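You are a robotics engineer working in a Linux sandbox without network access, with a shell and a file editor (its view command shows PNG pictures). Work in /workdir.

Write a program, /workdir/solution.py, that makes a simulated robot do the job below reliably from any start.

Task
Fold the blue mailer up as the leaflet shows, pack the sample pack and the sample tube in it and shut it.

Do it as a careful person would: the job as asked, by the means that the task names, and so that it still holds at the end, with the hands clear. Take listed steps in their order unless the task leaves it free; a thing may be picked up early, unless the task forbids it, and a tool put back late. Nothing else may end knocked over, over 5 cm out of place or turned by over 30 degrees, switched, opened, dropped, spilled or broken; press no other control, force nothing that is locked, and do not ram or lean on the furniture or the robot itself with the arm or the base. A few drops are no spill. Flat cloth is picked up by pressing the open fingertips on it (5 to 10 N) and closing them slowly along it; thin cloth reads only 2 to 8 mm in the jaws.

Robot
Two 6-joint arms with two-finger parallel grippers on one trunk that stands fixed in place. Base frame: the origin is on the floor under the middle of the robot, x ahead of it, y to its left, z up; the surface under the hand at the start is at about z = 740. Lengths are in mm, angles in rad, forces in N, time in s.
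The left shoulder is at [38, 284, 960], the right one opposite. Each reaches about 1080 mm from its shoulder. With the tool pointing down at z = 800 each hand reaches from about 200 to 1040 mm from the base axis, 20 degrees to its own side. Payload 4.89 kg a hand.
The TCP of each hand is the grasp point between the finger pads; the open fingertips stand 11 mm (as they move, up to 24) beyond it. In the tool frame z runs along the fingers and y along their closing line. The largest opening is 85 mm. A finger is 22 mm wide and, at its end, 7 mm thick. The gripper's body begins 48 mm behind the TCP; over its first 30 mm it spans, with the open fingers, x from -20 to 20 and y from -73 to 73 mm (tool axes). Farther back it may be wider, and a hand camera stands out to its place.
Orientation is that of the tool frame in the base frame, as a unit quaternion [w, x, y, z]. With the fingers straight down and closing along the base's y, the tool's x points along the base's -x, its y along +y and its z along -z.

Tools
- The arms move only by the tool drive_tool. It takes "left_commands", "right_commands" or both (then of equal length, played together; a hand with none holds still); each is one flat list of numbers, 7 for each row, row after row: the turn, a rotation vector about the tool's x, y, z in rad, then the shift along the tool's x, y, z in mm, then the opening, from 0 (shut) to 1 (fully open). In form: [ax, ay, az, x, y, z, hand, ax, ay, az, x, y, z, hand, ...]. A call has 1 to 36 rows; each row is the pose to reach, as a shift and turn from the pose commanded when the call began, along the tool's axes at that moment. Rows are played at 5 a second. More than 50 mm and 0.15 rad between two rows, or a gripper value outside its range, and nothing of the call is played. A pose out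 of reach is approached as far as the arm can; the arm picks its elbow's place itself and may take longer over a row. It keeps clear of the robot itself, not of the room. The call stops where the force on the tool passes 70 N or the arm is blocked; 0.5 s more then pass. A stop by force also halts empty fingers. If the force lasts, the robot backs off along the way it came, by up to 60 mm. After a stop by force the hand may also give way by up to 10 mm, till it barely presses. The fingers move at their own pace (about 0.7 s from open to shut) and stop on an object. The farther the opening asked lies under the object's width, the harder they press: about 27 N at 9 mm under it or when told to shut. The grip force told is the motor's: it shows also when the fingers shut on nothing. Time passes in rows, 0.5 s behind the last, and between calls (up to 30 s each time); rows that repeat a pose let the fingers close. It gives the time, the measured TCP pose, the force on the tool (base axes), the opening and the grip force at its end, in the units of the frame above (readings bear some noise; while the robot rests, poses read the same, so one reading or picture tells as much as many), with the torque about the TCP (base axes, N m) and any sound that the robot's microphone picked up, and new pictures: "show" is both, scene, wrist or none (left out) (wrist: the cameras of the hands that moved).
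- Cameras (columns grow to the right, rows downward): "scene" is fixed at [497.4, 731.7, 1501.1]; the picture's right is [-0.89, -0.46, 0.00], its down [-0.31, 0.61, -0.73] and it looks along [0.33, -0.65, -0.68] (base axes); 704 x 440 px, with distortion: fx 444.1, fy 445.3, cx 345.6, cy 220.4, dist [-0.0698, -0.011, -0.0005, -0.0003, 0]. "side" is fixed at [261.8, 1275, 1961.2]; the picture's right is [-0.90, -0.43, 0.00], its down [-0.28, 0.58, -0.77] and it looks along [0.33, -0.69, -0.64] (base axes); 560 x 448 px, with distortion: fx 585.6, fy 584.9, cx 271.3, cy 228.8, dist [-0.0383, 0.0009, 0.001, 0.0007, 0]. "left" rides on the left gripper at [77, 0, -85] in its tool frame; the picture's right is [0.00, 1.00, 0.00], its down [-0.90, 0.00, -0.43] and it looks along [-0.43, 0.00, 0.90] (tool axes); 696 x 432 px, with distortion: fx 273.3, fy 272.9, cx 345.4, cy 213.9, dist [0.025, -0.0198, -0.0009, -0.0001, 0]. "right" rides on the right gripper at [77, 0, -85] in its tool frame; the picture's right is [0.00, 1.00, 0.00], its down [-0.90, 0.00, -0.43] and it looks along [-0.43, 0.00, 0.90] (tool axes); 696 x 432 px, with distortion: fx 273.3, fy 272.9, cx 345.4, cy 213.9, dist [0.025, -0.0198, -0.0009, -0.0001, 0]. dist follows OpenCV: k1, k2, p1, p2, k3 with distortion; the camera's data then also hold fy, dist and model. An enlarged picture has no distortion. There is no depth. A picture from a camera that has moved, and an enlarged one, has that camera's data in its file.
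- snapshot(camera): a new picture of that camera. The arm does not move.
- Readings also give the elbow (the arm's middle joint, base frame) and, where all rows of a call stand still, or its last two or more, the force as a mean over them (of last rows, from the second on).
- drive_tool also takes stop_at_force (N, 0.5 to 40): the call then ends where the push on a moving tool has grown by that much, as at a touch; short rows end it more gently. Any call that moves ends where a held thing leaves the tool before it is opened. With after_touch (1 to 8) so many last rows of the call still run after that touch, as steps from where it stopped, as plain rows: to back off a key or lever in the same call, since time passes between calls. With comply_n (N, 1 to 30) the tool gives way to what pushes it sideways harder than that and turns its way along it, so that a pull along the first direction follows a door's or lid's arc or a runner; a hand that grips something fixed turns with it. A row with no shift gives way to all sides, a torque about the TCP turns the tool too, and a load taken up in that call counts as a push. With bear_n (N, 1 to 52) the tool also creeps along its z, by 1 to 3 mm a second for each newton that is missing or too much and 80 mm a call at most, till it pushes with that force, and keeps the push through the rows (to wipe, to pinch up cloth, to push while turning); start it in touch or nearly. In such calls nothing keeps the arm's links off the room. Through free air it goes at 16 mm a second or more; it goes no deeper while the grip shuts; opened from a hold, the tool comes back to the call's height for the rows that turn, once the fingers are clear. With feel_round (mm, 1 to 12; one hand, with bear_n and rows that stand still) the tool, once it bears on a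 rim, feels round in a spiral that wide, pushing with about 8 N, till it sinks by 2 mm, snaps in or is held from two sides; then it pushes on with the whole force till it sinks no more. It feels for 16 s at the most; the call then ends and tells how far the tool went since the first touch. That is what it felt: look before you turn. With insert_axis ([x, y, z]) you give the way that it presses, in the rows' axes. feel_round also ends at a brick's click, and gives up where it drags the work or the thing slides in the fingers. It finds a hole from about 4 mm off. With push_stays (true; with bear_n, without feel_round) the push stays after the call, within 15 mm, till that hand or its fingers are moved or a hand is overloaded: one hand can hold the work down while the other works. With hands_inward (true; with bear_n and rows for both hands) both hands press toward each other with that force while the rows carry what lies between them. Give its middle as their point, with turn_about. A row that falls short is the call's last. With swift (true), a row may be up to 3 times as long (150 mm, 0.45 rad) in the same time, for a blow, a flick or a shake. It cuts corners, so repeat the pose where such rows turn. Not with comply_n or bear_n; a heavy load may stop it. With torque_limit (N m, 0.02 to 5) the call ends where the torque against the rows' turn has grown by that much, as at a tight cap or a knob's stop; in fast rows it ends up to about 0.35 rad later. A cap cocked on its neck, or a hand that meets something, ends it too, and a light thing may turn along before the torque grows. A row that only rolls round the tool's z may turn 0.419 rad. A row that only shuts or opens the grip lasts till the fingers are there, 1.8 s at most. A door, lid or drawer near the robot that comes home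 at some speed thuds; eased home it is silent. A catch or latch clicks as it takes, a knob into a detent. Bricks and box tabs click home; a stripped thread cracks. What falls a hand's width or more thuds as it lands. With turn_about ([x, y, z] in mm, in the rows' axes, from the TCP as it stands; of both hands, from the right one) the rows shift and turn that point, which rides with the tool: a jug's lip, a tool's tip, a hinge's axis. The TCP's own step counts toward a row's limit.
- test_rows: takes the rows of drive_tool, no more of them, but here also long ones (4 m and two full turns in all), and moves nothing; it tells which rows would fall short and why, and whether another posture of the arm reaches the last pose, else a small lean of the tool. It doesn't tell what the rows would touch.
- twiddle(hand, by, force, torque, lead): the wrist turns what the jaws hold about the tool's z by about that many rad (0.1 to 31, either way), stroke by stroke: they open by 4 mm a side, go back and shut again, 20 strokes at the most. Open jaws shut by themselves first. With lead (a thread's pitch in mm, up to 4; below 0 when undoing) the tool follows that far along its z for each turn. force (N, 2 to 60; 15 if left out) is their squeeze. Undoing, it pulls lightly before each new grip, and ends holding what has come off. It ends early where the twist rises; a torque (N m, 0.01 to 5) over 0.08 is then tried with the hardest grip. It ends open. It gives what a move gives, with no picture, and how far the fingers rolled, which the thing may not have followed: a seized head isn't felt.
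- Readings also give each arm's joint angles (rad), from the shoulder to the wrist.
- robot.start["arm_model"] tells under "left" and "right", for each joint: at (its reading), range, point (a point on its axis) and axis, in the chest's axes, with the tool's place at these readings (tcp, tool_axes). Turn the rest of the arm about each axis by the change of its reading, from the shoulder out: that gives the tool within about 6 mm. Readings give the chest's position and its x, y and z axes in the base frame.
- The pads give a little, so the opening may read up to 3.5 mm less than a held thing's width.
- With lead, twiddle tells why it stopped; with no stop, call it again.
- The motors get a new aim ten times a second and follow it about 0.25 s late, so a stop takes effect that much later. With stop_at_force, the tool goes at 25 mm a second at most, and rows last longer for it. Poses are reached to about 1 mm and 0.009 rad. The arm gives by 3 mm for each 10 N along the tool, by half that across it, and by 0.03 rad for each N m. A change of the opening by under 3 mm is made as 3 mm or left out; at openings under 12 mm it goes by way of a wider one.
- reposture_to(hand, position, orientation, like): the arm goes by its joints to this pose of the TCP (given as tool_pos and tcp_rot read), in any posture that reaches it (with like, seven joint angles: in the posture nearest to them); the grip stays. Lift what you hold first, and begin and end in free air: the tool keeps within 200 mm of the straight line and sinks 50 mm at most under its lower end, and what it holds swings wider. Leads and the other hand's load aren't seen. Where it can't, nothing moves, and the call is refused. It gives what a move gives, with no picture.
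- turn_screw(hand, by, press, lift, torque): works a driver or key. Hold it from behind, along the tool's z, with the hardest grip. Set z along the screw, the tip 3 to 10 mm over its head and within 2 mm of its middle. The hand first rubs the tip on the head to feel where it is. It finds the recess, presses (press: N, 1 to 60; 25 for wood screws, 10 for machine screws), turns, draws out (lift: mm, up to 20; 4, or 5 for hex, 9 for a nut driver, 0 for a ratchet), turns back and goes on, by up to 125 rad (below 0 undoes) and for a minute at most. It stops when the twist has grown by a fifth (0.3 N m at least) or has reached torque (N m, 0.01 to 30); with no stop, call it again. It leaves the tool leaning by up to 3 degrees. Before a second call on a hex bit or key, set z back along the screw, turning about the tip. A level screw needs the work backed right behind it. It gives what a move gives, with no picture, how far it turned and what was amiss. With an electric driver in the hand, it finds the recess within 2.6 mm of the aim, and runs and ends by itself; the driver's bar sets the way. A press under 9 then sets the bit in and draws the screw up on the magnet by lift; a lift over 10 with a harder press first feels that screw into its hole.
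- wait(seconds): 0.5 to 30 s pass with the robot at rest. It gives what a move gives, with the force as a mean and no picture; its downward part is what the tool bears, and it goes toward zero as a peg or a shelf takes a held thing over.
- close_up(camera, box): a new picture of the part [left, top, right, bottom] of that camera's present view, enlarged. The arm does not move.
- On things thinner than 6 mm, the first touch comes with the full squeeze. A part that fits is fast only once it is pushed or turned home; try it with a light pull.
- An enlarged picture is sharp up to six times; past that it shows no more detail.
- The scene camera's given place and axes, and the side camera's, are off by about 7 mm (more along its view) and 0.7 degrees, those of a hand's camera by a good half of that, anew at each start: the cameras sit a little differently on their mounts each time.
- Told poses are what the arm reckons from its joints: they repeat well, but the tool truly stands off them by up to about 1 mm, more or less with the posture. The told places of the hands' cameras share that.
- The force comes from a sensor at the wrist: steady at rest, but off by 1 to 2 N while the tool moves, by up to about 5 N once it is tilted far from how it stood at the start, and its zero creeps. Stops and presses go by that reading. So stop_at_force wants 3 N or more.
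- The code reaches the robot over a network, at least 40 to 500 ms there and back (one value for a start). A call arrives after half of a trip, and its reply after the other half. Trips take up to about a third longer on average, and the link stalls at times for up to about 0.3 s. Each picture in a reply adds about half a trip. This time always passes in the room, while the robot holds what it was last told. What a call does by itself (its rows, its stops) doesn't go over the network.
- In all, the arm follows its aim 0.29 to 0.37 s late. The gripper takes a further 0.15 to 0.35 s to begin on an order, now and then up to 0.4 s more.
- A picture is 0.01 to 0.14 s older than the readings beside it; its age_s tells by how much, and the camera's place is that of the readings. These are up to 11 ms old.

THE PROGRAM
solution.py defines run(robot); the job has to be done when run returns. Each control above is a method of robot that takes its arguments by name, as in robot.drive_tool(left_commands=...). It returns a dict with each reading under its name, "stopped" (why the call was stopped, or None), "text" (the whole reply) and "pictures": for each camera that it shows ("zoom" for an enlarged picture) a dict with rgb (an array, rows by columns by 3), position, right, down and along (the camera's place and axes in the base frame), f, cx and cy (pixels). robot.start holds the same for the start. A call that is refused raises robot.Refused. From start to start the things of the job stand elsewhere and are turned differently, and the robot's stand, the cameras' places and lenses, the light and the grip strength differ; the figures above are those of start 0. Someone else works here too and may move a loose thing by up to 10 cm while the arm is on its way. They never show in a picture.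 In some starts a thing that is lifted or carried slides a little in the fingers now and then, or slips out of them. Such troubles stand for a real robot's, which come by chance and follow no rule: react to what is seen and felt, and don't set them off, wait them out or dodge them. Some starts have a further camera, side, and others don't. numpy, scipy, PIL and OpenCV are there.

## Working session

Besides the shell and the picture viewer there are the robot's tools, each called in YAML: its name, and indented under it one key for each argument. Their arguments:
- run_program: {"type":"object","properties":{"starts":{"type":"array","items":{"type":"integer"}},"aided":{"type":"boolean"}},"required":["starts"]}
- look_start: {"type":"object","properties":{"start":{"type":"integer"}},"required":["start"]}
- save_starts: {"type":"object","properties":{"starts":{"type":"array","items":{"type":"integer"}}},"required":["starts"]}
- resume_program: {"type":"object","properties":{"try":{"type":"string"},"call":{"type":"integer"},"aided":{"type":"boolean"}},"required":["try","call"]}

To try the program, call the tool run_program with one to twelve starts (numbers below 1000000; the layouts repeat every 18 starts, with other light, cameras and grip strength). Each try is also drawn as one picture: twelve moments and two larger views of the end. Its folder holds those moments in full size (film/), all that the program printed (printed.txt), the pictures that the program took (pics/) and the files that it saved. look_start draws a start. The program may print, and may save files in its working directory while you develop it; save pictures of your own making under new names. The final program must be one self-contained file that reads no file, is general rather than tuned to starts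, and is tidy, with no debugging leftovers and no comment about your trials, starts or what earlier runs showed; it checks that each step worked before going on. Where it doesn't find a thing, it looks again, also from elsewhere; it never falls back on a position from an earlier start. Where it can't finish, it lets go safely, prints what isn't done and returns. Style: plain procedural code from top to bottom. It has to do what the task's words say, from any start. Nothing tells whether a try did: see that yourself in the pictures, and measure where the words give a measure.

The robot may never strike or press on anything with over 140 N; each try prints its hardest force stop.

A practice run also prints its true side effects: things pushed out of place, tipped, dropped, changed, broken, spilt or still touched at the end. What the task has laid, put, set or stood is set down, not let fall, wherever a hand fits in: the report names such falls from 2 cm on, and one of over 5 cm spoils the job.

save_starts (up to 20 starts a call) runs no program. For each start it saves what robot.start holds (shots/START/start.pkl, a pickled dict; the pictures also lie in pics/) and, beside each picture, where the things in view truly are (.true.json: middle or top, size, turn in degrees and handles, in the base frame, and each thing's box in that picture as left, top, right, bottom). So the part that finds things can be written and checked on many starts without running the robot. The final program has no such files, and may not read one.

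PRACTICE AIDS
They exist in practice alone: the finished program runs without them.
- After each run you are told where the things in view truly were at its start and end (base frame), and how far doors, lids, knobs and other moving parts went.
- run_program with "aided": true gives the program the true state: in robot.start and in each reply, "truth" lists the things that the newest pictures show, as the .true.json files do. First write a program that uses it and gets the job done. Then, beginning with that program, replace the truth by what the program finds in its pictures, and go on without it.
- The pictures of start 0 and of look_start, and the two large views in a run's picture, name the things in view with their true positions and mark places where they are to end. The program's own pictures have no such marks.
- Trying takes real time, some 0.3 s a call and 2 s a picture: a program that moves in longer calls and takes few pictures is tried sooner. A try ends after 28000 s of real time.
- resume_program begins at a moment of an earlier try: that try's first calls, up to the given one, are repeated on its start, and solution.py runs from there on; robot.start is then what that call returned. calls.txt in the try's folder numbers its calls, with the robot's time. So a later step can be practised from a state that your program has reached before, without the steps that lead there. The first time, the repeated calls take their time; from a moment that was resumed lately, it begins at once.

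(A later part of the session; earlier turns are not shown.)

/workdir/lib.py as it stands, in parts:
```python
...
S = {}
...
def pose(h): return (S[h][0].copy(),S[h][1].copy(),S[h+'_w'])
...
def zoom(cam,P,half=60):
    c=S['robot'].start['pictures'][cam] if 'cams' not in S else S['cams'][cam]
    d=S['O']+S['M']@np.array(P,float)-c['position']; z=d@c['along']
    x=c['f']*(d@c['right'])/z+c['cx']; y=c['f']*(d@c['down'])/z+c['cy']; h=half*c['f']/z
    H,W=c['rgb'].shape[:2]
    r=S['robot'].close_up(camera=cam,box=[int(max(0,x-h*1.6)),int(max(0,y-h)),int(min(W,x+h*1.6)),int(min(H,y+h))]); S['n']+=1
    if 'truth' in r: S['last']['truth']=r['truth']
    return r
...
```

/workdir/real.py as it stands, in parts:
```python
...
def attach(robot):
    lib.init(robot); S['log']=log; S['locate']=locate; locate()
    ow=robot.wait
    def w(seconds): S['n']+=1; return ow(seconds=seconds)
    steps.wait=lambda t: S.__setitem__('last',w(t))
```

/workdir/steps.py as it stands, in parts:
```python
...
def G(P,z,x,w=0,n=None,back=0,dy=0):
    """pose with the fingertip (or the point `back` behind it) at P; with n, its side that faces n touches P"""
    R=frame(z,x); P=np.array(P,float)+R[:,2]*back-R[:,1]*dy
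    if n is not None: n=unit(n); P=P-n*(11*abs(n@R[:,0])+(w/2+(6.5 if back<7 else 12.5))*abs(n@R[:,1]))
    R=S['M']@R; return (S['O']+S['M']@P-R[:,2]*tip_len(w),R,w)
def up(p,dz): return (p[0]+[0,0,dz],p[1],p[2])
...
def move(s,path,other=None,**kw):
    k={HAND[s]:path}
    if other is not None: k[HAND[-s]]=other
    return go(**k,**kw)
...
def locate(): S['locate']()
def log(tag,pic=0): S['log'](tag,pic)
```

View /tmp/a.png

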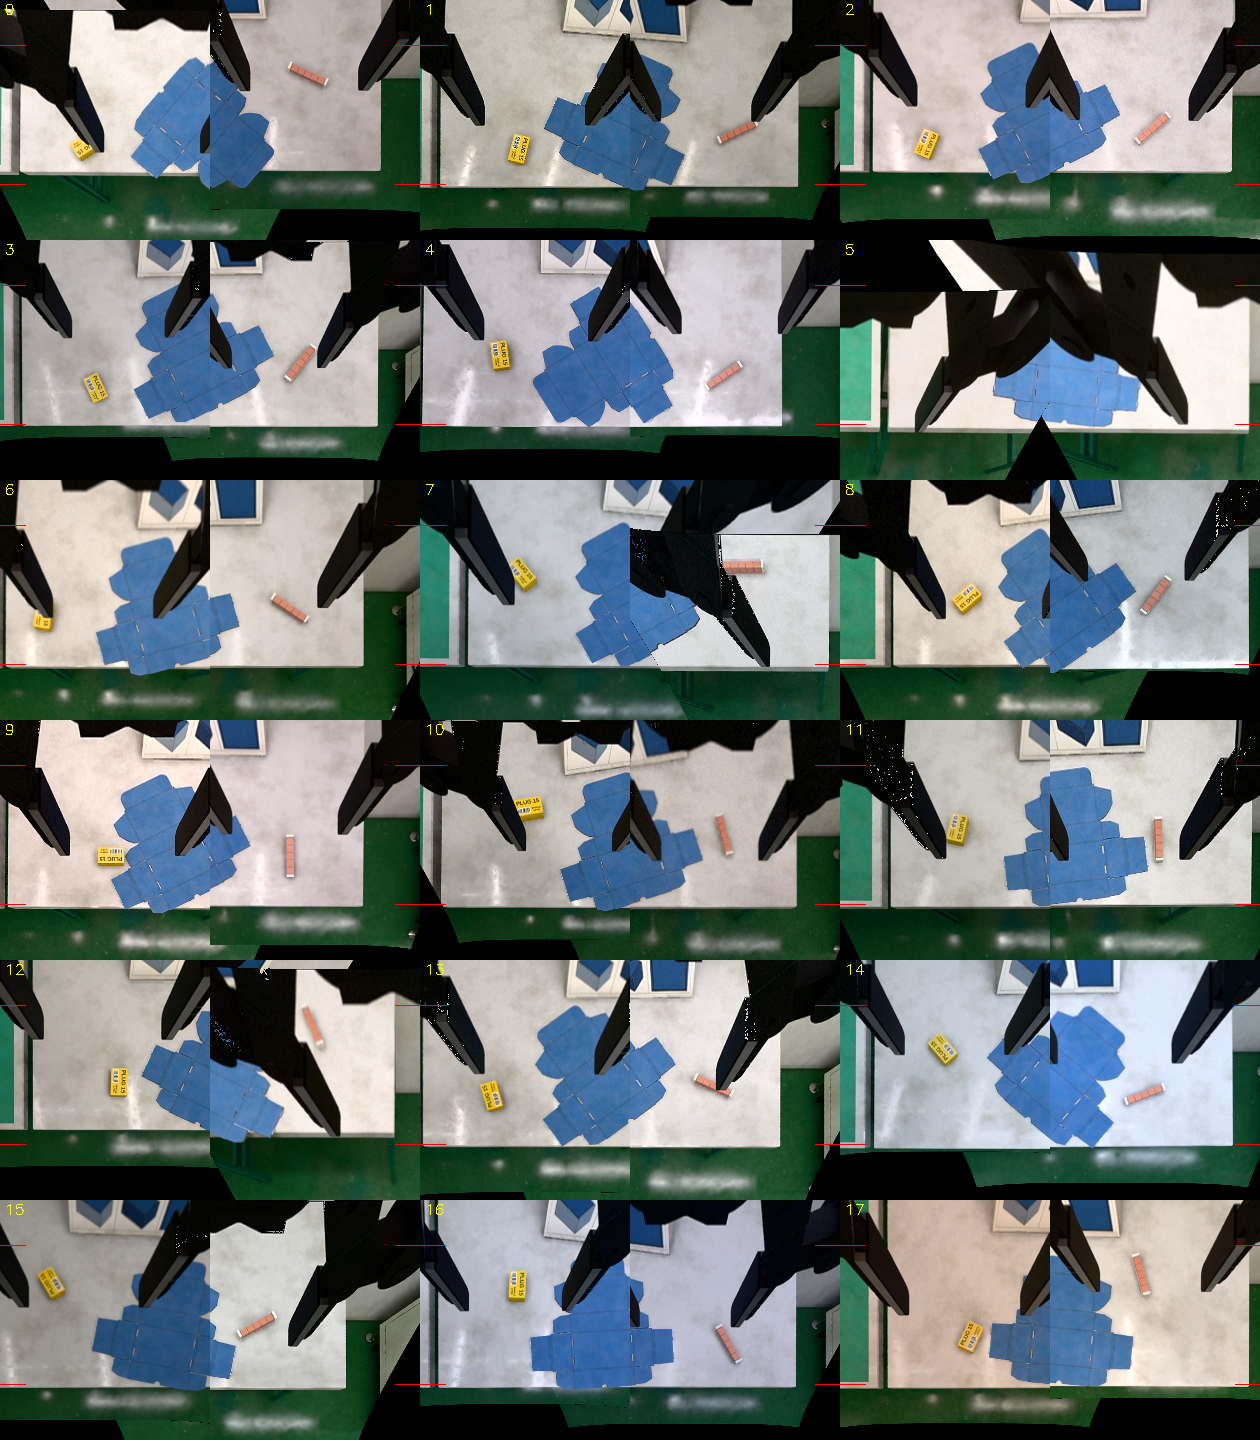

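```bash
cd /workdir; ls; ls runs | tail -20
```

```text
__pycache__
a1.py
a2.py
kin.py
lib.py
mysim.py
pics
real.py
runs
shots
solution.py
start0
steps.py
t.py
tmp1.py
vis.py
002_start17
003_start16
004_start16
005_start16
006_start16
007_start16
008_start16
009_start16
010_start16
011_start16
012_start16
013_start16
014_start16
015_start16
016_start16
```

```bash
cd /workdir; cat lib.py; cat steps.py; cat real.py; cat solution.py
```

```text
import numpy as np, json, pickle, re
from scipy.spatial.transform import Rotation as Rot
S = {}
def quat_R(q): return Rot.from_quat([q[1],q[2],q[3],q[0]]).as_matrix()
def R_quat(R):
    q=Rot.from_matrix(R).as_quat(); return [float(q[3]),float(q[0]),float(q[1]),float(q[2])]
def unit(v):
    v=np.asarray(v,float); return v/np.linalg.norm(v)
def rot(axis,deg): return Rot.from_rotvec(unit(axis)*np.radians(deg)).as_matrix()
def frame(z,x):
    z=unit(z); x=np.asarray(x,float); x=unit(x-z*(x@z)); return np.column_stack([x,np.cross(z,x),z])
def tip_len(w):
    return 11+np.sqrt(57.5**2-(37-(85.4-w)/2)**2)-44
def init(robot):
    S['robot']=robot; S['last']=robot.start; S['n']=0
    for h in ('left','right'):
        sync(h); S[h+'_w']=min(85.,robot.start[h+'_opening'])
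        if S[h+'_w']<2: S[h+'_w']=0.
def sync(h):
    r=S['last']; S[h]=(np.array(r[h+'_tool_pos'],float),quat_R(r[h+'_tcp_rot']))
def pose(h): return (S[h][0].copy(),S[h][1].copy(),S[h+'_w'])
def nrows(a,b,step,turn):
    d=np.linalg.norm(b[0]-a[0]); t=Rot.from_matrix(a[1].T@b[1]).magnitude()
    return max(1,int(np.ceil(max(d/step,t/turn)-1e-6)))
def between(a,b,f):
    return (a[0]+(b[0]-a[0])*f, a[1]@Rot.from_rotvec(Rot.from_matrix(a[1].T@b[1]).as_rotvec()*f).as_matrix(), b[2])
def go(left=None,right=None,step=40.,turn=0.14,show='none',**kw):
    paths={h:(p if isinstance(p,list) else [p]) for h,p in (('left',left),('right',right)) if p is not None}
    n=max(len(p) for p in paths.values())
    for h in paths: paths[h]=[pose(h)]+paths[h]+[paths[h][-1]]*(n-len(paths[h]))
    rows={h:[] for h in paths}
    for i in range(n):
        k=max(nrows(p[i],p[i+1],step,turn) for p in paths.values())
        for h,p in paths.items(): rows[h]+=[between(p[i],p[i+1],(j+1)/k) for j in range(k)]
    total=len(next(iter(rows.values())))
    for a in range(0,total,36):
        args={}; aim={h:pose(h) for h in('left','right')}
        for h in rows:
            p0,R0=S[h]; flat=[]
            for p,R,w in rows[h][a:a+36]:
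                flat+=list(Rot.from_matrix(R0.T@R).as_rotvec())+list(R0.T@(p-p0))+[min(1,max(0,w/85))]
            args[h+'_commands']=[float(v) for v in flat]
        r=S['robot'].drive_tool(show=show if a+36>=total else 'none',**args,**kw); S['last']=r; S['n']+=1
        for h in rows:
            p,R,w=rows[h][a:a+36][-1]; S[h]=(p,R); S[h+'_w']=w
        if r['stopped']:
            print('  STOP',r['stopped'][:110]); sync('left'); sync('right')
            if 'held thing' in r['stopped']:
                k=a+int(re.search(r'row (\d+)',r['stopped'])[1])-1
                return go(**{h:rows[h][k:] if h in rows else aim[h] for h in aim},step=50,turn=.149,show=show,**kw)
            if 'stop_at_force' not in kw: raise RuntimeError(r['stopped'])
            break
    return r
def report(tag=''):
    r=S['last']; s=f"[{S['n']}] t={r['time_s']} {tag}"
    for h in ('left','right'):
        if h+'_tool_pos' in r:
            e=np.array(r[h+'_tool_pos'])-S[h][0]
            s+=f" | {h[0]} p={r[h+'_tool_pos']} e={np.round(e,1).tolist()} F={r[h+'_wrist_force']} w={r[h+'_opening']}"
    print(s)
def save(name,obj): pickle.dump(obj,open(name,'wb'))
def truth(name='blue mailer'):
    for t in S['last'].get('truth',[]):
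        if t['name']==name or t['name']=='blue mailer '+name: return t
def angles(tag=''):
    tr=S['last'].get('truth',[]); m=truth()
    sh=lambda n:''.join(w[0] for w in n.replace('blue mailer ','').split())
    print('   ',tag,(m['centre'],m['yaw'],m['tilt']) if m else None,' '.join(f"{sh(t['name'])}={t['now']:.0f}" for t in sorted(tr,key=lambda t:t['name']) if 'now' in t and abs(t['now'])>0.5))
def set_frame(c,yaw):
    a=np.radians(yaw); S['M']=np.array([[np.cos(a),-np.sin(a),0],[np.sin(a),np.cos(a),0],[0,0,1]]); S['O']=np.array([c[0],c[1],740.])
def true_frame():
    m=truth(); c=np.array(m['centre'][:2],float); num=0; den=0
    for t in S['last']['truth']:
        if 'pivot' in t:
            q={'left outer wall':(-103.2,0),'right outer wall':(103.2,0),'front wall':(0,-61.4),'back wall':(0,61.4)}.get(t['name'][12:])
            if q is not None:
                d=np.array(t['pivot'][:2])-c; num+=q[0]*d[1]-q[1]*d[0]; den+=q[0]*d[0]+q[1]*d[1]
    y=np.degrees(np.arctan2(num,den)) if den or num else m['yaw']
    y=m['yaw']+np.clip((y-m['yaw']+180)%360-180,-.5,.5)
    set_frame(c,y)
def tip(p,z=(0,0,-1),x=(0,-1,0),w=0):
    R=S['M']@frame(z,x); return (S['O']+S['M']@np.array(p,float)-R[:,2]*tip_len(w),R,w)
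def where(h):
    r=S['last']; R=quat_R(r[h+'_tcp_rot']); P=np.array(r[h+'_tool_pos'])+R[:,2]*tip_len(max(0,r[h+'_opening']))
    return S['M'].T@(P-S['O'])
def rep(tag='',hands=('left','right')):
    r=S['last']; s=f"[{S['n']}] t={r['time_s']} {tag}"
    for h in hands:
        e=S['M'].T@(np.array(r[h+'_tool_pos'])-S[h][0])
        s+=f" | {h[0]} tip={np.round(where(h),1).tolist()} e={np.round(e,1).tolist()} F={np.round(S['M'].T@r[h+'_wrist_force'],1).tolist()} w={r[h+'_opening']}"
    print(s)
    for l in r['text'].split('\n'):
        if ':' not in l or not any(l.startswith(k) for k in ('time_s','left_','right_','chest','left joints','right joints')): print('      >',l[:260])
def zoom(cam,P,half=60):
    c=S['robot'].start['pictures'][cam] if 'cams' not in S else S['cams'][cam]
    d=S['O']+S['M']@np.array(P,float)-c['position']; z=d@c['along']
    x=c['f']*(d@c['right'])/z+c['cx']; y=c['f']*(d@c['down'])/z+c['cy']; h=half*c['f']/z
    H,W=c['rgb'].shape[:2]
    r=S['robot'].close_up(camera=cam,box=[int(max(0,x-h*1.6)),int(max(0,y-h)),int(min(W,x+h*1.6)),int(min(H,y+h))]); S['n']+=1
    if 'truth' in r: S['last']['truth']=r['truth']
    return r
_print=print
def print(*a):
    with open('log.txt','a') as f: _print(*a,file=f)
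import numpy as np
import lib
from lib import S, go, pose, frame, unit, tip_len, rot, set_frame
HAND={-1:'left',1:'right'}
A=lambda *v: np.array(v,float)
cs=lambda d:(np.cos(np.radians(d)),np.sin(np.radians(d)))
def G(P,z,x,w=0,n=None,back=0,dy=0):
    """pose with the fingertip (or the point `back` behind it) at P; with n, its side that faces n touches P"""
    R=frame(z,x); P=np.array(P,float)+R[:,2]*back-R[:,1]*dy
    if n is not None: n=unit(n); P=P-n*(11*abs(n@R[:,0])+(w/2+(6.5 if back<7 else 12.5))*abs(n@R[:,1]))
    R=S['M']@R; return (S['O']+S['M']@P-R[:,2]*tip_len(w),R,w)
def up(p,dz): return (p[0]+[0,0,dz],p[1],p[2])
def shift(p,d): return (p[0]+S['M']@np.array(d,float),p[1],p[2])
def move(s,path,other=None,**kw):
    k={HAND[s]:path}
    if other is not None: k[HAND[-s]]=other
    return go(**k,**kw)
def wait(t): S['last']=S['robot'].wait(seconds=t)
def press(s,p,depth=7): move(s,up(p,-depth),step=8)
def hold_pose(u,v,z,x,w): return G((u,v,3),z,x,w,n=(0,0,-1))
PARK=lambda s: G((s*230,-60,200),(-s*.2,0,-1),(0,-1,0),0)
def lever(s,u,r,th,v0):
    c,sn=cs(th); n=A(0,sn,c); z=A(-s*.25,.87,-.42)
    return G(A(u,v0-r*c,1.5+r*sn)-1.5*n,z,(0,0,-1),0,n=n,back=np.interp(th,(15,35),(6,0)))
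def crease_back():
    H=hold_pose(-20,98,(-.1,-.1,-1),(1,1,0),50)
    L=lambda th: lever(-1,-25,174,th,61.4)
    move(1,[up(H,120),up(H,12)],[shift(L(0),(0,-45,80)),shift(L(0),(0,-45,-12))]); press(1,H); log('T1 hold')
    move(-1,[shift(L(0),(0,0,-10))]+[L(t) for t in range(0,71,10)],step=30); log('T1 up',1)
    move(-1,[L(t) for t in range(60,-1,-15)]+[shift(L(0),(0,-5,-10)),shift(L(0),(0,-50,-10))]); log('T1 down')
def lid_push(th):
    c,sn=cs(th); d=A(0,c,sn); n=A(0,-sn,c); z=A(.8,np.interp(th,(25,90,135),(.3,0,.15)),-.58)
    return G(A(-87.5,61.4,1.5)+200*d-1.5*n,z,-d,0,n=n,back=16)
def back_wall(top=134):
    H=hold_pose(0,-28,(0,.76,-.65),(0,-1,0),70); p=lid_push(16)
    q=pose('right'); far=shift(p,(-75,-20,10))
    move(1,[up(q,60),shift(up(H,90),(40,0,0)),shift(up(H,70),(30,0,0)),up(H,12)],[up(pose('left'),60),G((-200,-100,170),(.5,.5,-.7),(0,-1,0)),up(far,60),far]); press(1,H); locate(); log('back hold',1)
    move(-1,[p]+[lid_push(t) for t in list(range(28,top-5,12))+[top]],step=35); log('back over',1); wait(7)
    move(-1,[lid_push(t) for t in (120,105,90,75,66)]+[shift(lid_push(66),(-70,0,0))]); log('back free')
def front_wall(top=138):
    H=hold_pose(15,18,(0,0,-1),(0,-1,0),70)
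    def L(th):
        c,sn=cs(th); n=A(0,sn,c); z=A(.4,.87,-np.interp(th,(20,120),(.42,.9)))
        return G(A(-30,-61.4-51*c,1.5+51*sn)-1.5*n,z,(0,0,-1),0,n=n,back=np.interp(th,(15,35),(6,0)))
    q=pose('right')
    move(1,[up(q,30),up(H,60),up(H,40),up(H,12)],[up(pose('left'),0),G((-220,-80,170),(.5,.5,-.7),(0,-1,0)),shift(L(0),(-20,-60,80)),shift(L(0),(0,-45,-12))]); press(1,H); locate(); log('front hold')
    move(-1,[shift(L(0),(0,0,-10))]+[L(t) for t in list(range(0,top-5,15))+[top]],step=20); log('front over',1); wait(7)
    move(-1,[L(t) for t in (115,95,75,62)]+[shift(L(62),(0,-30,20))]); log('front free')
def ear_push(s,f,e,wall=80):
    """s: side, f: -1 front / +1 back wall, e: the ear's angle"""
    cw,sw=cs(wall); c,sn=cs(e); sv=A(0,f*cw,sw); nv=A(0,-f*sw,cw); av=A(s,0,0)
    d=av*c+nv*sn; n=nv*c-av*sn; ca,sa=cs(np.interp(e,(0,70,165),(-8,0,38))); z=A(-s*ca,f*sa,-np.interp(e,(70,165),(1.1,1.5)))
    return G(A(s*100,f*61.4,1.5)+17*sv+43*d-1.5*n,z,(0,0,-1),0,n=n)
def ears(s,top=163):
    H=hold_pose(-s*15,-4,(s*.25,0,-1),(-s,0,0),36); q=pose(HAND[-s]); o=pose(HAND[s])
    E=lambda f,e: ear_push(s,f,e)
    st=lambda f: shift(E(f,0),(0,f*20,0))
    move(-s,[up(q,max(0,850-q[0][2])),up(H,110),up(H,12)],[up(o,max(0,850-o[0][2])),shift(st(-1),(s*50,0,100)),shift(st(-1),(s*50,0,30))]); press(-s,H); locate()
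    for f in (-1,1):
        move(s,[shift(st(f),(s*50,0,30)),st(f)]+[E(f,e) for e in list(range(0,top-5,20))+[top]],step=25); log(f'ear {s} {f}',1); wait(4)
        move(s,[E(f,e) for e in (140,115,90,70)]+[shift(E(f,70),(s*60,0,30))]); log('free')
def lifted(h,z=900):
    p=pose(h); return up(p,max(0,z-p[0][2]))
def slide(d,wall=77):
    c,sn=cs(wall); sv=A(0,-c,sn); P=lambda r,w: G(A(30,-61.4,1.5)+r*sv,-sv,(1,0,0),w)
    move(1,[lifted('right'),P(110,36),P(42,36)],[lifted('left'),PARK(-1)]); move(1,[P(42,0)]*2); log('pinch')
    move(1,shift(P(42,0),d),step=25); move(1,[shift(P(42,30),d)]*2); move(1,shift(P(120,30),d)); log('slid')
def both(f,**kw): return go(left=f(-1),right=f(1),**kw)
def fork(s,u,v,z,e,w):
    c,sn=cs(e); return G(A(s*u,v,z)+A(-s*sn,0,c)*w/2,(-s*c,0,-sn),(0,-1,0),w)
def flap(s,th,ab,w,r=38,v=-6):
    """grip on the inner wall: outer wall at th, inner wall at ab degrees"""
    P=A(103.2,1.5)+63.2*A(*cs(th))+6.6*A(*cs((th+ab)/2))+r*A(*cs(ab)); c,sn=cs(ab)
    return G((s*P[0],v,P[1]),(-s*c,0,-sn),(0,-1,0),w)
def side_crease(s):
    F=lambda *a: fork(s,*a); P=lambda *a: flap(s,*a)
    def arc(th,v): c,sn=cs(th); return F(103.2+112*c+3*sn,v,1.5+112*sn-3*c,36,36)
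    H=hold_pose(-s*25,12,(s*.25,0,-1),(-s,0,0),24)
    move(-s,[lifted(HAND[-s]),up(H,110),up(H,12)],[lifted(HAND[s]),F(260,-45,70,45,36),F(260,-45,-2,36,36)]); press(-s,H); locate()
    move(s,[F(245,-45,-12,36,36),F(220,-45,-12,36,36),arc(5,-45),arc(15,-35),arc(25,-10),arc(36,-6)],step=15); log('chain up')
    move(s,[P(36,36,16),P(36,36,0),P(36,36,0),P(36,36,0)]); log('gripped')
    move(s,[P(t,t,0) for t in (50,65,78,89)]); log('wall up',1)
    q=pose(HAND[-s]); move(-s,[(q[0]+[0,0,20],q[1],34),up(q,100),G((-s*300,-40,190),(s*.3,0,-1),(-s,0,0),85)])
    move(s,[P(t,a,0) for t,a in ((75,105),(58,120),(42,132),(28,138),(15,138))]); log('bent',1); wait(6)
    move(s,[P(t,a,0) for t,a in ((28,130),(42,120))]); log('eased'); move(s,[P(42,120,30)]*2); move(s,P(42,120,30,110)); log('creased')
def side_close(s,pull):
    F=lambda *a: fork(s,*a)
    def arc(th,v=-8): c,sn=cs(th); return F(103.2+50*c+1.5*sn,v,1.5+50*sn-1.5*c,np.interp(th,(20,90),(34,42)),85)
    start=[lifted(HAND[s]),F(200,-8,110,60,85),F(200,-8,30,34,85),F(165,-8,8,34,85)]
    if pull:
        H=lambda z,w: G((-s*98,0,z),(0,0,-1),(-s,0,0),w)
        move(-s,[lifted(HAND[-s]),H(110,85),H(76,85)],start)
        move(-s,H(64,85),step=5); log('touch')
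        for z,w in ((61,74),(58,66),(55.5,60)): move(-s,H(z,w))
        log('pulled',1)
    else:
        H=hold_pose(-s*25,12,(s*.25,0,-1),(-s,0,0),24)
        move(-s,[lifted(HAND[-s]),up(H,110),up(H,12)],start); press(-s,H)
    locate()
    move(s,[arc(t) for t in (20,40,55,70,82,90)],step=12); log('outer up',1)
    for z,e,w in ((50,46,66),(50,54,50),(47,66,42)): move(s,[F(104.7,-8,z,e,w)]*2)
    log('over',1)
    move(s,[F(104.7,-8,38,78,42),F(104.7,-8,20,90,42)],step=8); log('inner down')
    for w in (30,20,11): move(s,F(104.7,-8,18,90,w))
    move(s,[G((s*99.9,-8,17),(0,0,-1),(0,-1,0),0)]*3); log('pinched'); print('   w',S['last'][HAND[s]+'_opening'])
    move(s,[G((s*99.9,-8,17),(0,0,-1),(0,-1,0),30)]*2); move(s,G((s*99.9,-8,110),(0,0,-1),(0,-1,0),30),up(pose(HAND[-s]),40)); log('side free',1)
def cage(c,yaw,dg):
    """dg=1: left finger in the back corner, right one in the front corner"""
    c0=S['O'][:2].copy(); y0=np.degrees(np.arctan2(S['M'][1,0],S['M'][0,0]))
    K=lambda s,o,z: G((s*(170.5+o),-s*dg*(70+o),z),(0,0,-1),(s,0,0),0)
    both(lambda s:[lifted(HAND[s]),K(s,10,110),K(s,10,12)]); both(lambda s:[K(s,10,.8),K(s,0,.8)],step=6); log('caged')
    P={-1:[],1:[]}
    for f in np.linspace(0,1,9)[1:]:
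        set_frame(c0+(np.array(c)-c0)*f,y0+(yaw-y0)*f)
        for s in P: P[s].append(K(s,0,.8))
    both(lambda s:P[s],step=16,turn=.06); both(lambda s:[K(s,5,2),K(s,8,40),K(s,8,110)]); log('moved')
def locate(): S['locate']()
def log(tag,pic=0): S['log'](tag,pic)
import numpy as np, lib, steps
from lib import S, print
steps.print=print
def sh(n): return ''.join(w[0] for w in n.replace('blue mailer ','').split()).replace('tf','tf') if n!='blue mailer lid' else 'lid'
def angs():
    tr=S['last'].get('truth',[]); a={sh(t['name']):t['now'] for t in tr if 'now' in t}
    return a
def log(tag,pic=0):
    r=S['last']
    if pic:
        q=S['robot'].snapshot(camera='scene'); S['n']+=1
        if 'truth' in q: r['truth']=q['truth']
    m=lib.truth(); a=angs(); old=S.setdefault('old',{}); ch={k:v for k,v in a.items() if abs(v-old.get(k,0))>1.5}; old.update(ch)
    F=' '.join(f"{h[0]}F={np.round(S['M'].T@r[h+'_wrist_force']).astype(int).tolist()} w={r[h+'_opening']:.0f}" for h in('left','right'))
    e=max(np.linalg.norm(np.array(r[h+'_tool_pos'])-S[h][0]) for h in('left','right'))
    print(f"[{S['n']}] {r['time_s']} {tag}:",(m['centre'][:2],m['yaw'],m['tilt']) if m else None,' '.join(f'{k}={v:.0f}' for k,v in ch.items()),'|',F,f'e={e:.0f}')
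    for l in r['text'].split('\n'):
        if ':' not in l or not any(l.startswith(k) for k in ('time_s','left_','right_','chest','left joints','right joints','truth','stops so far')): print('      >',l[:200])
def locate():
    if lib.truth(): lib.true_frame()
def attach(robot):
    lib.init(robot); S['log']=log; S['locate']=locate; locate()
    ow=robot.wait
    def w(seconds): S['n']+=1; return ow(seconds=seconds)
    steps.wait=lambda t: S.__setitem__('last',w(t))
import sys
sys.path.insert(0,'/workdir')
import real
from steps import *
def run(robot):
    real.attach(robot)
    front_wall(); ears(-1); ears(1)
    locate(); slide((0,611-S['O'][0],0)); locate(); side_crease(-1); locate(); side_close(-1,1); log('end',1)
```

```bash
cd /workdir; cat runs/016_start16/log.txt | cut -c1-220 | tail -32; tail -22 runs/016_start16/calls.txt | cut -c1-160
```

```text
[2] 56.6 front hold: ([667.0, 2.0], -89.0, 0) bw=72 | lF=[0, 3, -2] w=0 rF=[1, -5, 23] w=73 e=5
[4] 60.0 front over: ([668.0, 2.0], -89.0, 0) fw=132 | lF=[1, -2, 0] w=0 rF=[0, -4, 23] w=73 e=5
[6] 69.7 front free: ([668.0, 2.0], -89.0, 0) fw=78 | lF=[-1, 3, -2] w=0 rF=[1, -4, 23] w=72 e=5
  STOP stopped in row 3 (right hand): the held thing left the tool; the commanded pose is now the measured one
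[11] 80.6 ear -1 -1: ([668.0, 2.0], -90.0, 0) lfe=157 fw=72 | lF=[-1, -1, -1] w=0 rF=[-1, -1, 14] w=36 e=6
[13] 89.2 free: ([668.0, 2.0], -90.0, 0) lfe=91 | lF=[0, 0, -1] w=0 rF=[0, -1, 14] w=36 e=6
[15] 94.3 ear -1 1: ([668.0, 2.0], -90.0, 0) lbe=154 bw=65 | lF=[0, 0, -1] w=0 rF=[0, -1, 14] w=36 e=6
[17] 102.0 free: ([668.0, 2.0], -90.0, 0) lbe=90 lfe=73 | lF=[0, 0, -1] w=0 rF=[1, -1, 14] w=36 e=6
[21] 111.6 ear 1 -1: ([668.0, 2.0], -89.0, 0) rfe=158 | lF=[-1, -2, 12] w=37 rF=[0, 2, 0] w=0 e=6
[23] 119.2 free: ([668.0, 2.0], -89.0, 0) rfe=92 | lF=[-2, -2, 12] w=37 rF=[0, 0, -1] w=0 e=6
[25] 124.4 ear 1 1: ([668.0, 2.0], -89.0, 0) rbe=153 | lF=[0, -2, 12] w=37 rF=[1, 0, 0] w=0 e=6
[27] 132.9 free: ([668.0, 2.0], -89.0, 0) rbe=89 rfe=74 | lF=[-1, -2, 12] w=37 rF=[0, 0, 0] w=0 e=6
[29] 139.4 pinch: ([668.0, 2.0], -89.0, 0) fw=77 | lF=[0, 0, 0] w=0 rF=[0, 0, 0] w=3 e=0
[32] 143.7 slid: ([611.0, 1.0], -89.0, 0)  | lF=[0, 0, 0] w=0 rF=[0, 0, 0] w=30 e=0
[35] 151.2 chain up: ([612.0, 1.0], -89.0, 0) liw=7 lwt=8 low=29 | lF=[-1, 0, -2] w=36 rF=[1, -2, 13] w=24 e=6
[36] 153.3 gripped: ([612.0, 1.0], -89.0, 0) liw=-0 lwt=2 low=35 | lF=[-4, 0, 0] w=3 rF=[1, -1, 13] w=24 e=6
[38] 155.7 wall up: ([612.0, 1.0], -89.0, 0) low=89 lfe=89 | lF=[-1, 0, 3] w=3 rF=[1, -1, 13] w=24 e=6
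[41] 161.3 bent: ([612.0, -1.0], -89.0, 0) liw=105 low=17 lwt=16 | lF=[0, 2, 2] w=3 rF=[0, 1, 0] w=85 e=1
[43] 169.5 eased: ([612.0, -1.0], -89.0, 0) liw=70 lwt=7 low=42 | lF=[0, 1, 0] w=3 rF=[0, 1, 0] w=85 e=1
[45] 172.3 creased: ([612.0, -1.0], -89.0, 0) liw=62 low=40 | lF=[0, 1, 0] w=30 rF=[0, 1, 0] w=85 e=1
[47] 177.4 touch: ([612.0, -2.0], -89.0, 0) lwt=10 liw=88 low=42 | lF=[-1, 0, -1] w=85 rF=[0, 1, 4] w=86 e=2
[51] 182.6 pulled: ([612.0, -2.0], -89.0, 0) fw=92 | lF=[-1, 0, -1] w=85 rF=[-1, 1, 6] w=60 e=3
[53] 185.6 outer up: ([612.0, -2.0], -89.0, 0) liw=62 lwt=6 low=87 | lF=[-2, 0, -1] w=85 rF=[0, 1, 6] w=60 e=3
[57] 191.7 over: ([612.0, -3.0], -89.0, 0) lwt=11 liw=92 low=90 | lF=[-1, 0, 1] w=42 rF=[0, 1, 6] w=60 e=3
[58] 194.6 inner down: ([612.0, -2.0], -89.0, 0) liw=128 lwt=14 bw=82 | lF=[3, -1, -1] w=42 rF=[0, 0, 7] w=60 e=3
[62] 201.5 pinched: ([613.0, 0.0], -89.0, 0) liw=121 lwt=58 | lF=[-3, 0, 0] w=9 rF=[1, 1, 6] w=60 e=3
   w 9.2
[65] 205.2 side free: ([581.0, -13.0], -90.0, 3) liw=74 rbe=87 lwt=28 lbe=87 low=52 rfe=76 bw=66 | lF=[1, 0, 0] w=30 rF=[0, 0, 0] w=61 e=1
[66] 205.2 end: ([582.0, -13.0], -90.0, 2)  | lF=[1, 0, 0] w=30 rF=[0, 0, 0] w=61 e=1
62 172.3 s drive_tool
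63 176.1 s drive_tool
64 177.4 s drive_tool
65 179.0 s drive_tool
66 181.0 s drive_tool
67 182.6 s drive_tool
68 182.7 s snapshot
69 185.6 s drive_tool
70 185.7 s snapshot
71 187.0 s drive_tool
72 188.8 s drive_tool
73 191.7 s drive_tool
74 191.8 s snapshot
75 194.6 s drive_tool
76 196.3 s drive_tool
77 197.9 s drive_tool
78 199.5 s drive_tool
79 201.5 s drive_tool
80 203.2 s drive_tool
81 205.2 s drive_tool
82 205.4 s snapshot
83 205.6 s snapshot
```

```bash
cd /workdir; cat kin.py vis.py; cat shots/16/pics/000_scene.true.json | head -c 3000
```

```text
import numpy as np
def ik(hand,p,R,flip=1):
    """joint angles (6), link points; None if out of reach"""
    sg=1 if hand=='left' else -1
    B=np.array([60.,420.*sg,960.]); z=R[:,2]; W=p-242*z; d=W-B; r=np.hypot(d[0],d[1])
    if r<140: return None
    az=np.arctan2(d[1],d[0])+sg*np.arcsin(134/r)
    a=np.array([np.cos(az),np.sin(az),0]); n=np.array([-a[1],a[0],0])
    a5=np.cross(z,n); s5=np.linalg.norm(a5)
    if s5<1e-3: return None
    a5/=s5*flip
    W2=W-100*a5; W1=W2+sg*127*n
    x=(W1-B)@a; h=W1[2]-B[2]; L=np.hypot(x,h)
    slack=817-L
    c=np.clip((L*L-425**2-392**2)/(2*425*392),-1,1); q3=np.arccos(c)
    q2=np.arctan2(x,h)-np.arctan2(392*np.sin(q3),425+392*np.cos(q3))
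    E=B+425*(np.sin(q2)*a+np.cos(q2)*np.array([0,0,1.]))
    pitch=np.arctan2(-a5[2],a5@a); q4=q2+q3-pitch
    q5=flip*np.arccos(np.clip(-sg*(z@n),-1,1))
    q6=-sg*np.arctan2(np.cross(-a5,R[:,0])@z,-a5@R[:,0])
    return dict(q=np.array([-sg*az,q2,q3,q4,q5,q6]),slack=slack,B=B,E=E,W1=W1,W2=W2,W=W,n=n*sg,a5=a5,z=z)
def capsules(k,p):
    n=k['n']; z=k['z']
    return [(k['B']-138*n,k['E']-138*n,55),(k['E']-170*n,k['E']+30*n,62),(k['E']-7*n,k['W1'],42),(k['W1']+50*n,k['W2'],42),
            (k['W2']-50*k['a5'],k['W'],42),(k['W']-50*z,p-110*z,40)]
if __name__=='__main__':
    import pickle
    from lib import quat_R
    for s in (0,5,7):
        d=pickle.load(open(f'shots/{s}/start.pkl','rb'))
        for h in ('left','right'):
            k=ik(h,np.array(d[h+'_tool_pos']),quat_R(d[h+'_tcp_rot'])); print(np.round(k['q'],3),d[h+'_joint angles'])
    k=ik('left',np.array([772.2,111.5,1015.7]),quat_R([-0.182,0,0.983,0.002])); print(np.round(k['q'],3),k['slack'],[0.213,1.145,0.059,0.843,1.497,0.199])
import numpy as np, cv2, json
def loadpic(path):
    d=json.load(open(path[:-4]+'.json')); d['rgb']=cv2.imread(path)[:,:,::-1].copy()
    for k in ('position','right','down','along'): d[k]=np.array(d[k],float)
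    return d
def project(cam,P):
    d=np.asarray(P,float)-cam['position']; z=np.maximum(d@cam['along'],1e-3)
    x=d@cam['right']/z; y=d@cam['down']/z
    if cam.get('dist') is not None:
        k1,k2,p1,p2,k3=cam['dist']; r2=np.minimum(x*x+y*y,2.5); s=1+k1*r2+k2*r2*r2+k3*r2**3
        x,y=x*s+2*p1*x*y+p2*(r2+2*x*x), y*s+p1*(r2+2*y*y)+2*p2*x*y
    return np.stack([cam['f']*x+cam['cx'],cam.get('fy',cam['f'])*y+cam['cy']],-1)
def ortho(cam,c,yaw,ur,vr,res=2,z=743):
    a=np.radians(yaw); U=np.array([np.cos(a),np.sin(a),0]); V=np.array([-np.sin(a),np.cos(a),0])
    u=np.arange(ur[0],ur[1],1/res); v=np.arange(vr[1],vr[0],-1/res)
    P=np.array([c[0],c[1],z])+u[None,:,None]*U+v[:,None,None]*V
    q=project(cam,P).astype(np.float32)
    return cv2.remap(cam['rgb'],q[...,0],q[...,1],cv2.INTER_CUBIC)
def sheet(paths,out,cols=2,w=None):
    ims=[cv2.imread(p) if isinstance(p,str) else p for p in paths]
    H,W=ims[0].shape[:2]
    if w: H=int(H*w/W); W=w
    ims=[cv2.resize(i,(W,H),interpolation=cv2.INTER_AREA) for i in ims]
    while len(ims)%cols: ims.append(np.zeros_like(ims[0]))
    cv2.imwrite(out,np.vstack([np.hstack(ims[i:i+cols]) for i in range(0,len(ims),cols)]))
{"time_s": 0.0, "things": [{"name": "blue mailer", "centre": [704.0, 94.0, 741.0], "size": [206.0, 123.0, 3.0], "yaw": -87.0, "tilt": 0, "foot_top_z": [740.0, 743.0], "box": [320, 253, 404, 319]}, {"name": "sample pack", "centre": [906.0, 374.0, 749.0], "size": [85.0, 52.0, 19.0], "yaw": 177.0, "tilt": 0, "foot_top_z": [740.0, 759.0], "box": [187, 314, 239, 350]}, {"name": "blue mailer inside", "top": [708.0, 94.0, 743.0], "size": [162.0, 96.0], "yaw": -87.0}, {"name": "sample tube", "centre": [719.0, -324.0, 748.0], "size": [136.0, 26.0, 17.0], "yaw": -150.0, "tilt": 0, "foot_top_z": [740.0, 757.0], "box": [394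, 194, 443, 204]}, {"name": "blue mailer left inner wall", "centre": [691.0, 298.0, 741.0], "handles": [[690.0, 321.0, 741.0]], "moves": "turns", "axis": [1.0, 0.06, 0.0], "pivot": [693.0, 267.0, 741.0], "now": 0.0, "shut_open": [90.0, 0.0], "box": [295, 325, 362, 362]}, {"name": "blue mailer left wall top", "centre": [694.0, 263.0, 741.0], "moves": "turns", "axis": [1.0, 0.06, 0.0], "pivot": [694.0, 260.0, 741.0], "now": 0.0, "shut_open": [90.0, 0.0], "box": [307, 323, 363, 341]}, {"name": "blue mailer left outer wall", "centre": [696.0, 229.0, 741.0], "moves": "turns", "axis": [1.0, 0.06, 0.0], "pivot": [698.0, 197.0, 741.0], "now": 0.0, "shut_open": [90.0, 0.0], "box": [306, 305, 375, 340]}, {"name": "blue mailer right inner wall", "centre": [716.0, -110.0, 741.0], "handles": [[718.0, -133.0, 741.0]], "moves": "turns", "axis": [-1.0, -0.06, 0.0], "pivot": [714.0, -79.0, 741.0], "now": 0.0, "shut_open": [90.0, 0.0], "box": [366, 227, 417, 249]}, {"name": "blue mailer right front ear", "centre": [620.0, -39.0, 741.0], "handles": [[625.0, -61.0, 741.0]], "moves": "turns", "axis": [-1.0, -0.06, 0.0], "pivot": [616.0, -12.0, 741.0], "now": -0.0, "shut_open": [90.0, 0.0], "box": [405, 253, 431, 271]}, {"name": "blue mailer left front ear", "centre": [605.0, 215.0, 741.0], "handles": [[607.0, 238.0, 741.0]], "moves": "turns", "axis": [1.0, 0.06, 0.0], "pivot": [604.0, 188.0, 741.0], "now": -0.0, "shut_open": [90.0, 0.0], "box": [368, 318, 404, 342]}, {"name": "blue mailer right wall top", "centre": [714.0, -76.0, 741.0], "moves": "turns", "axis": [-1.0, -0.06, 0.0], "pivot": [714.0, -72.0, 741.0], "now": 0.0, "shut_open": [90.0, 0.0], "box": [365, 239, 412, 251]}, {"name": "blue mailer left back ear", "centre": [788.0, 227.0, 741.0], "handles": [[782.0, 248.0, 741.0]], "moves":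 "turns", "axis": [1.0, 0.06, 0.0], "pivot": [791.0, 199.0, 741.0], "now": 0.0, "shut_open": [90.0, 0.0], "box": [289, 297, 319, 320]}, {"name": "blue mailer right outer wall", "centre": [712.0, -41.0, 741.0], "moves": "turns", "axis": [-1.0, -0.06, 0.0], "pivot": [710.0, -9.0, 741.0], "now": 0.0, "shut_open": [90.0, 0.0], "box": [355, 240, 413, 265]}, {"name": "blue mailer left lid wing", "centre": [882.0, 220.0, 741.0], "handles": [[893.0, 244.0, 741.0]], "moves": "turns", "axis": [1.0, 0.06, 0.0], "pivot": [881.0, 197.0, 741.0], "now": 0.0, "shut_open": [90.0, 0.0], "
```

```bash
cd /workdir; cat > solution.py <<'E'
import sys
sys.path.insert(0,'/workdir')
import real
from steps import *
def run(robot):
    real.attach(robot); S['left_w']=0.
    log('start',1); locate()
    for i in range(5):
        move(-1,up(pose('left'),-2.5)); log(f'drag {i}')
    lib.zoom('scene',(-100,0,40),60)
    q=pose('right')
    move(1,[up(q,10),up(q,90),G((40,-60,160),(-.6,.3,-.7),(0,-1,0),0),G((-99,-45,85),(-.6,.4,-.7),(0,-1,0),0,n=(0,0,-1)),G((-99,-45,72),(-.6,.4,-.7),(0,-1,0),0,n=(0,0,-1))]); log('above',1)
    for i in range(5):
        move(1,up(pose('right'),-2.5)); log(f'press {i}')
    lib.zoom('scene',(-100,0,40),60)
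    move(1,up(pose('right'),40)); log('off')
    q=pose('left'); move(-1,[(q[0],q[1],30)]*2); log('open',1)
E
```

```text
(no output)
```

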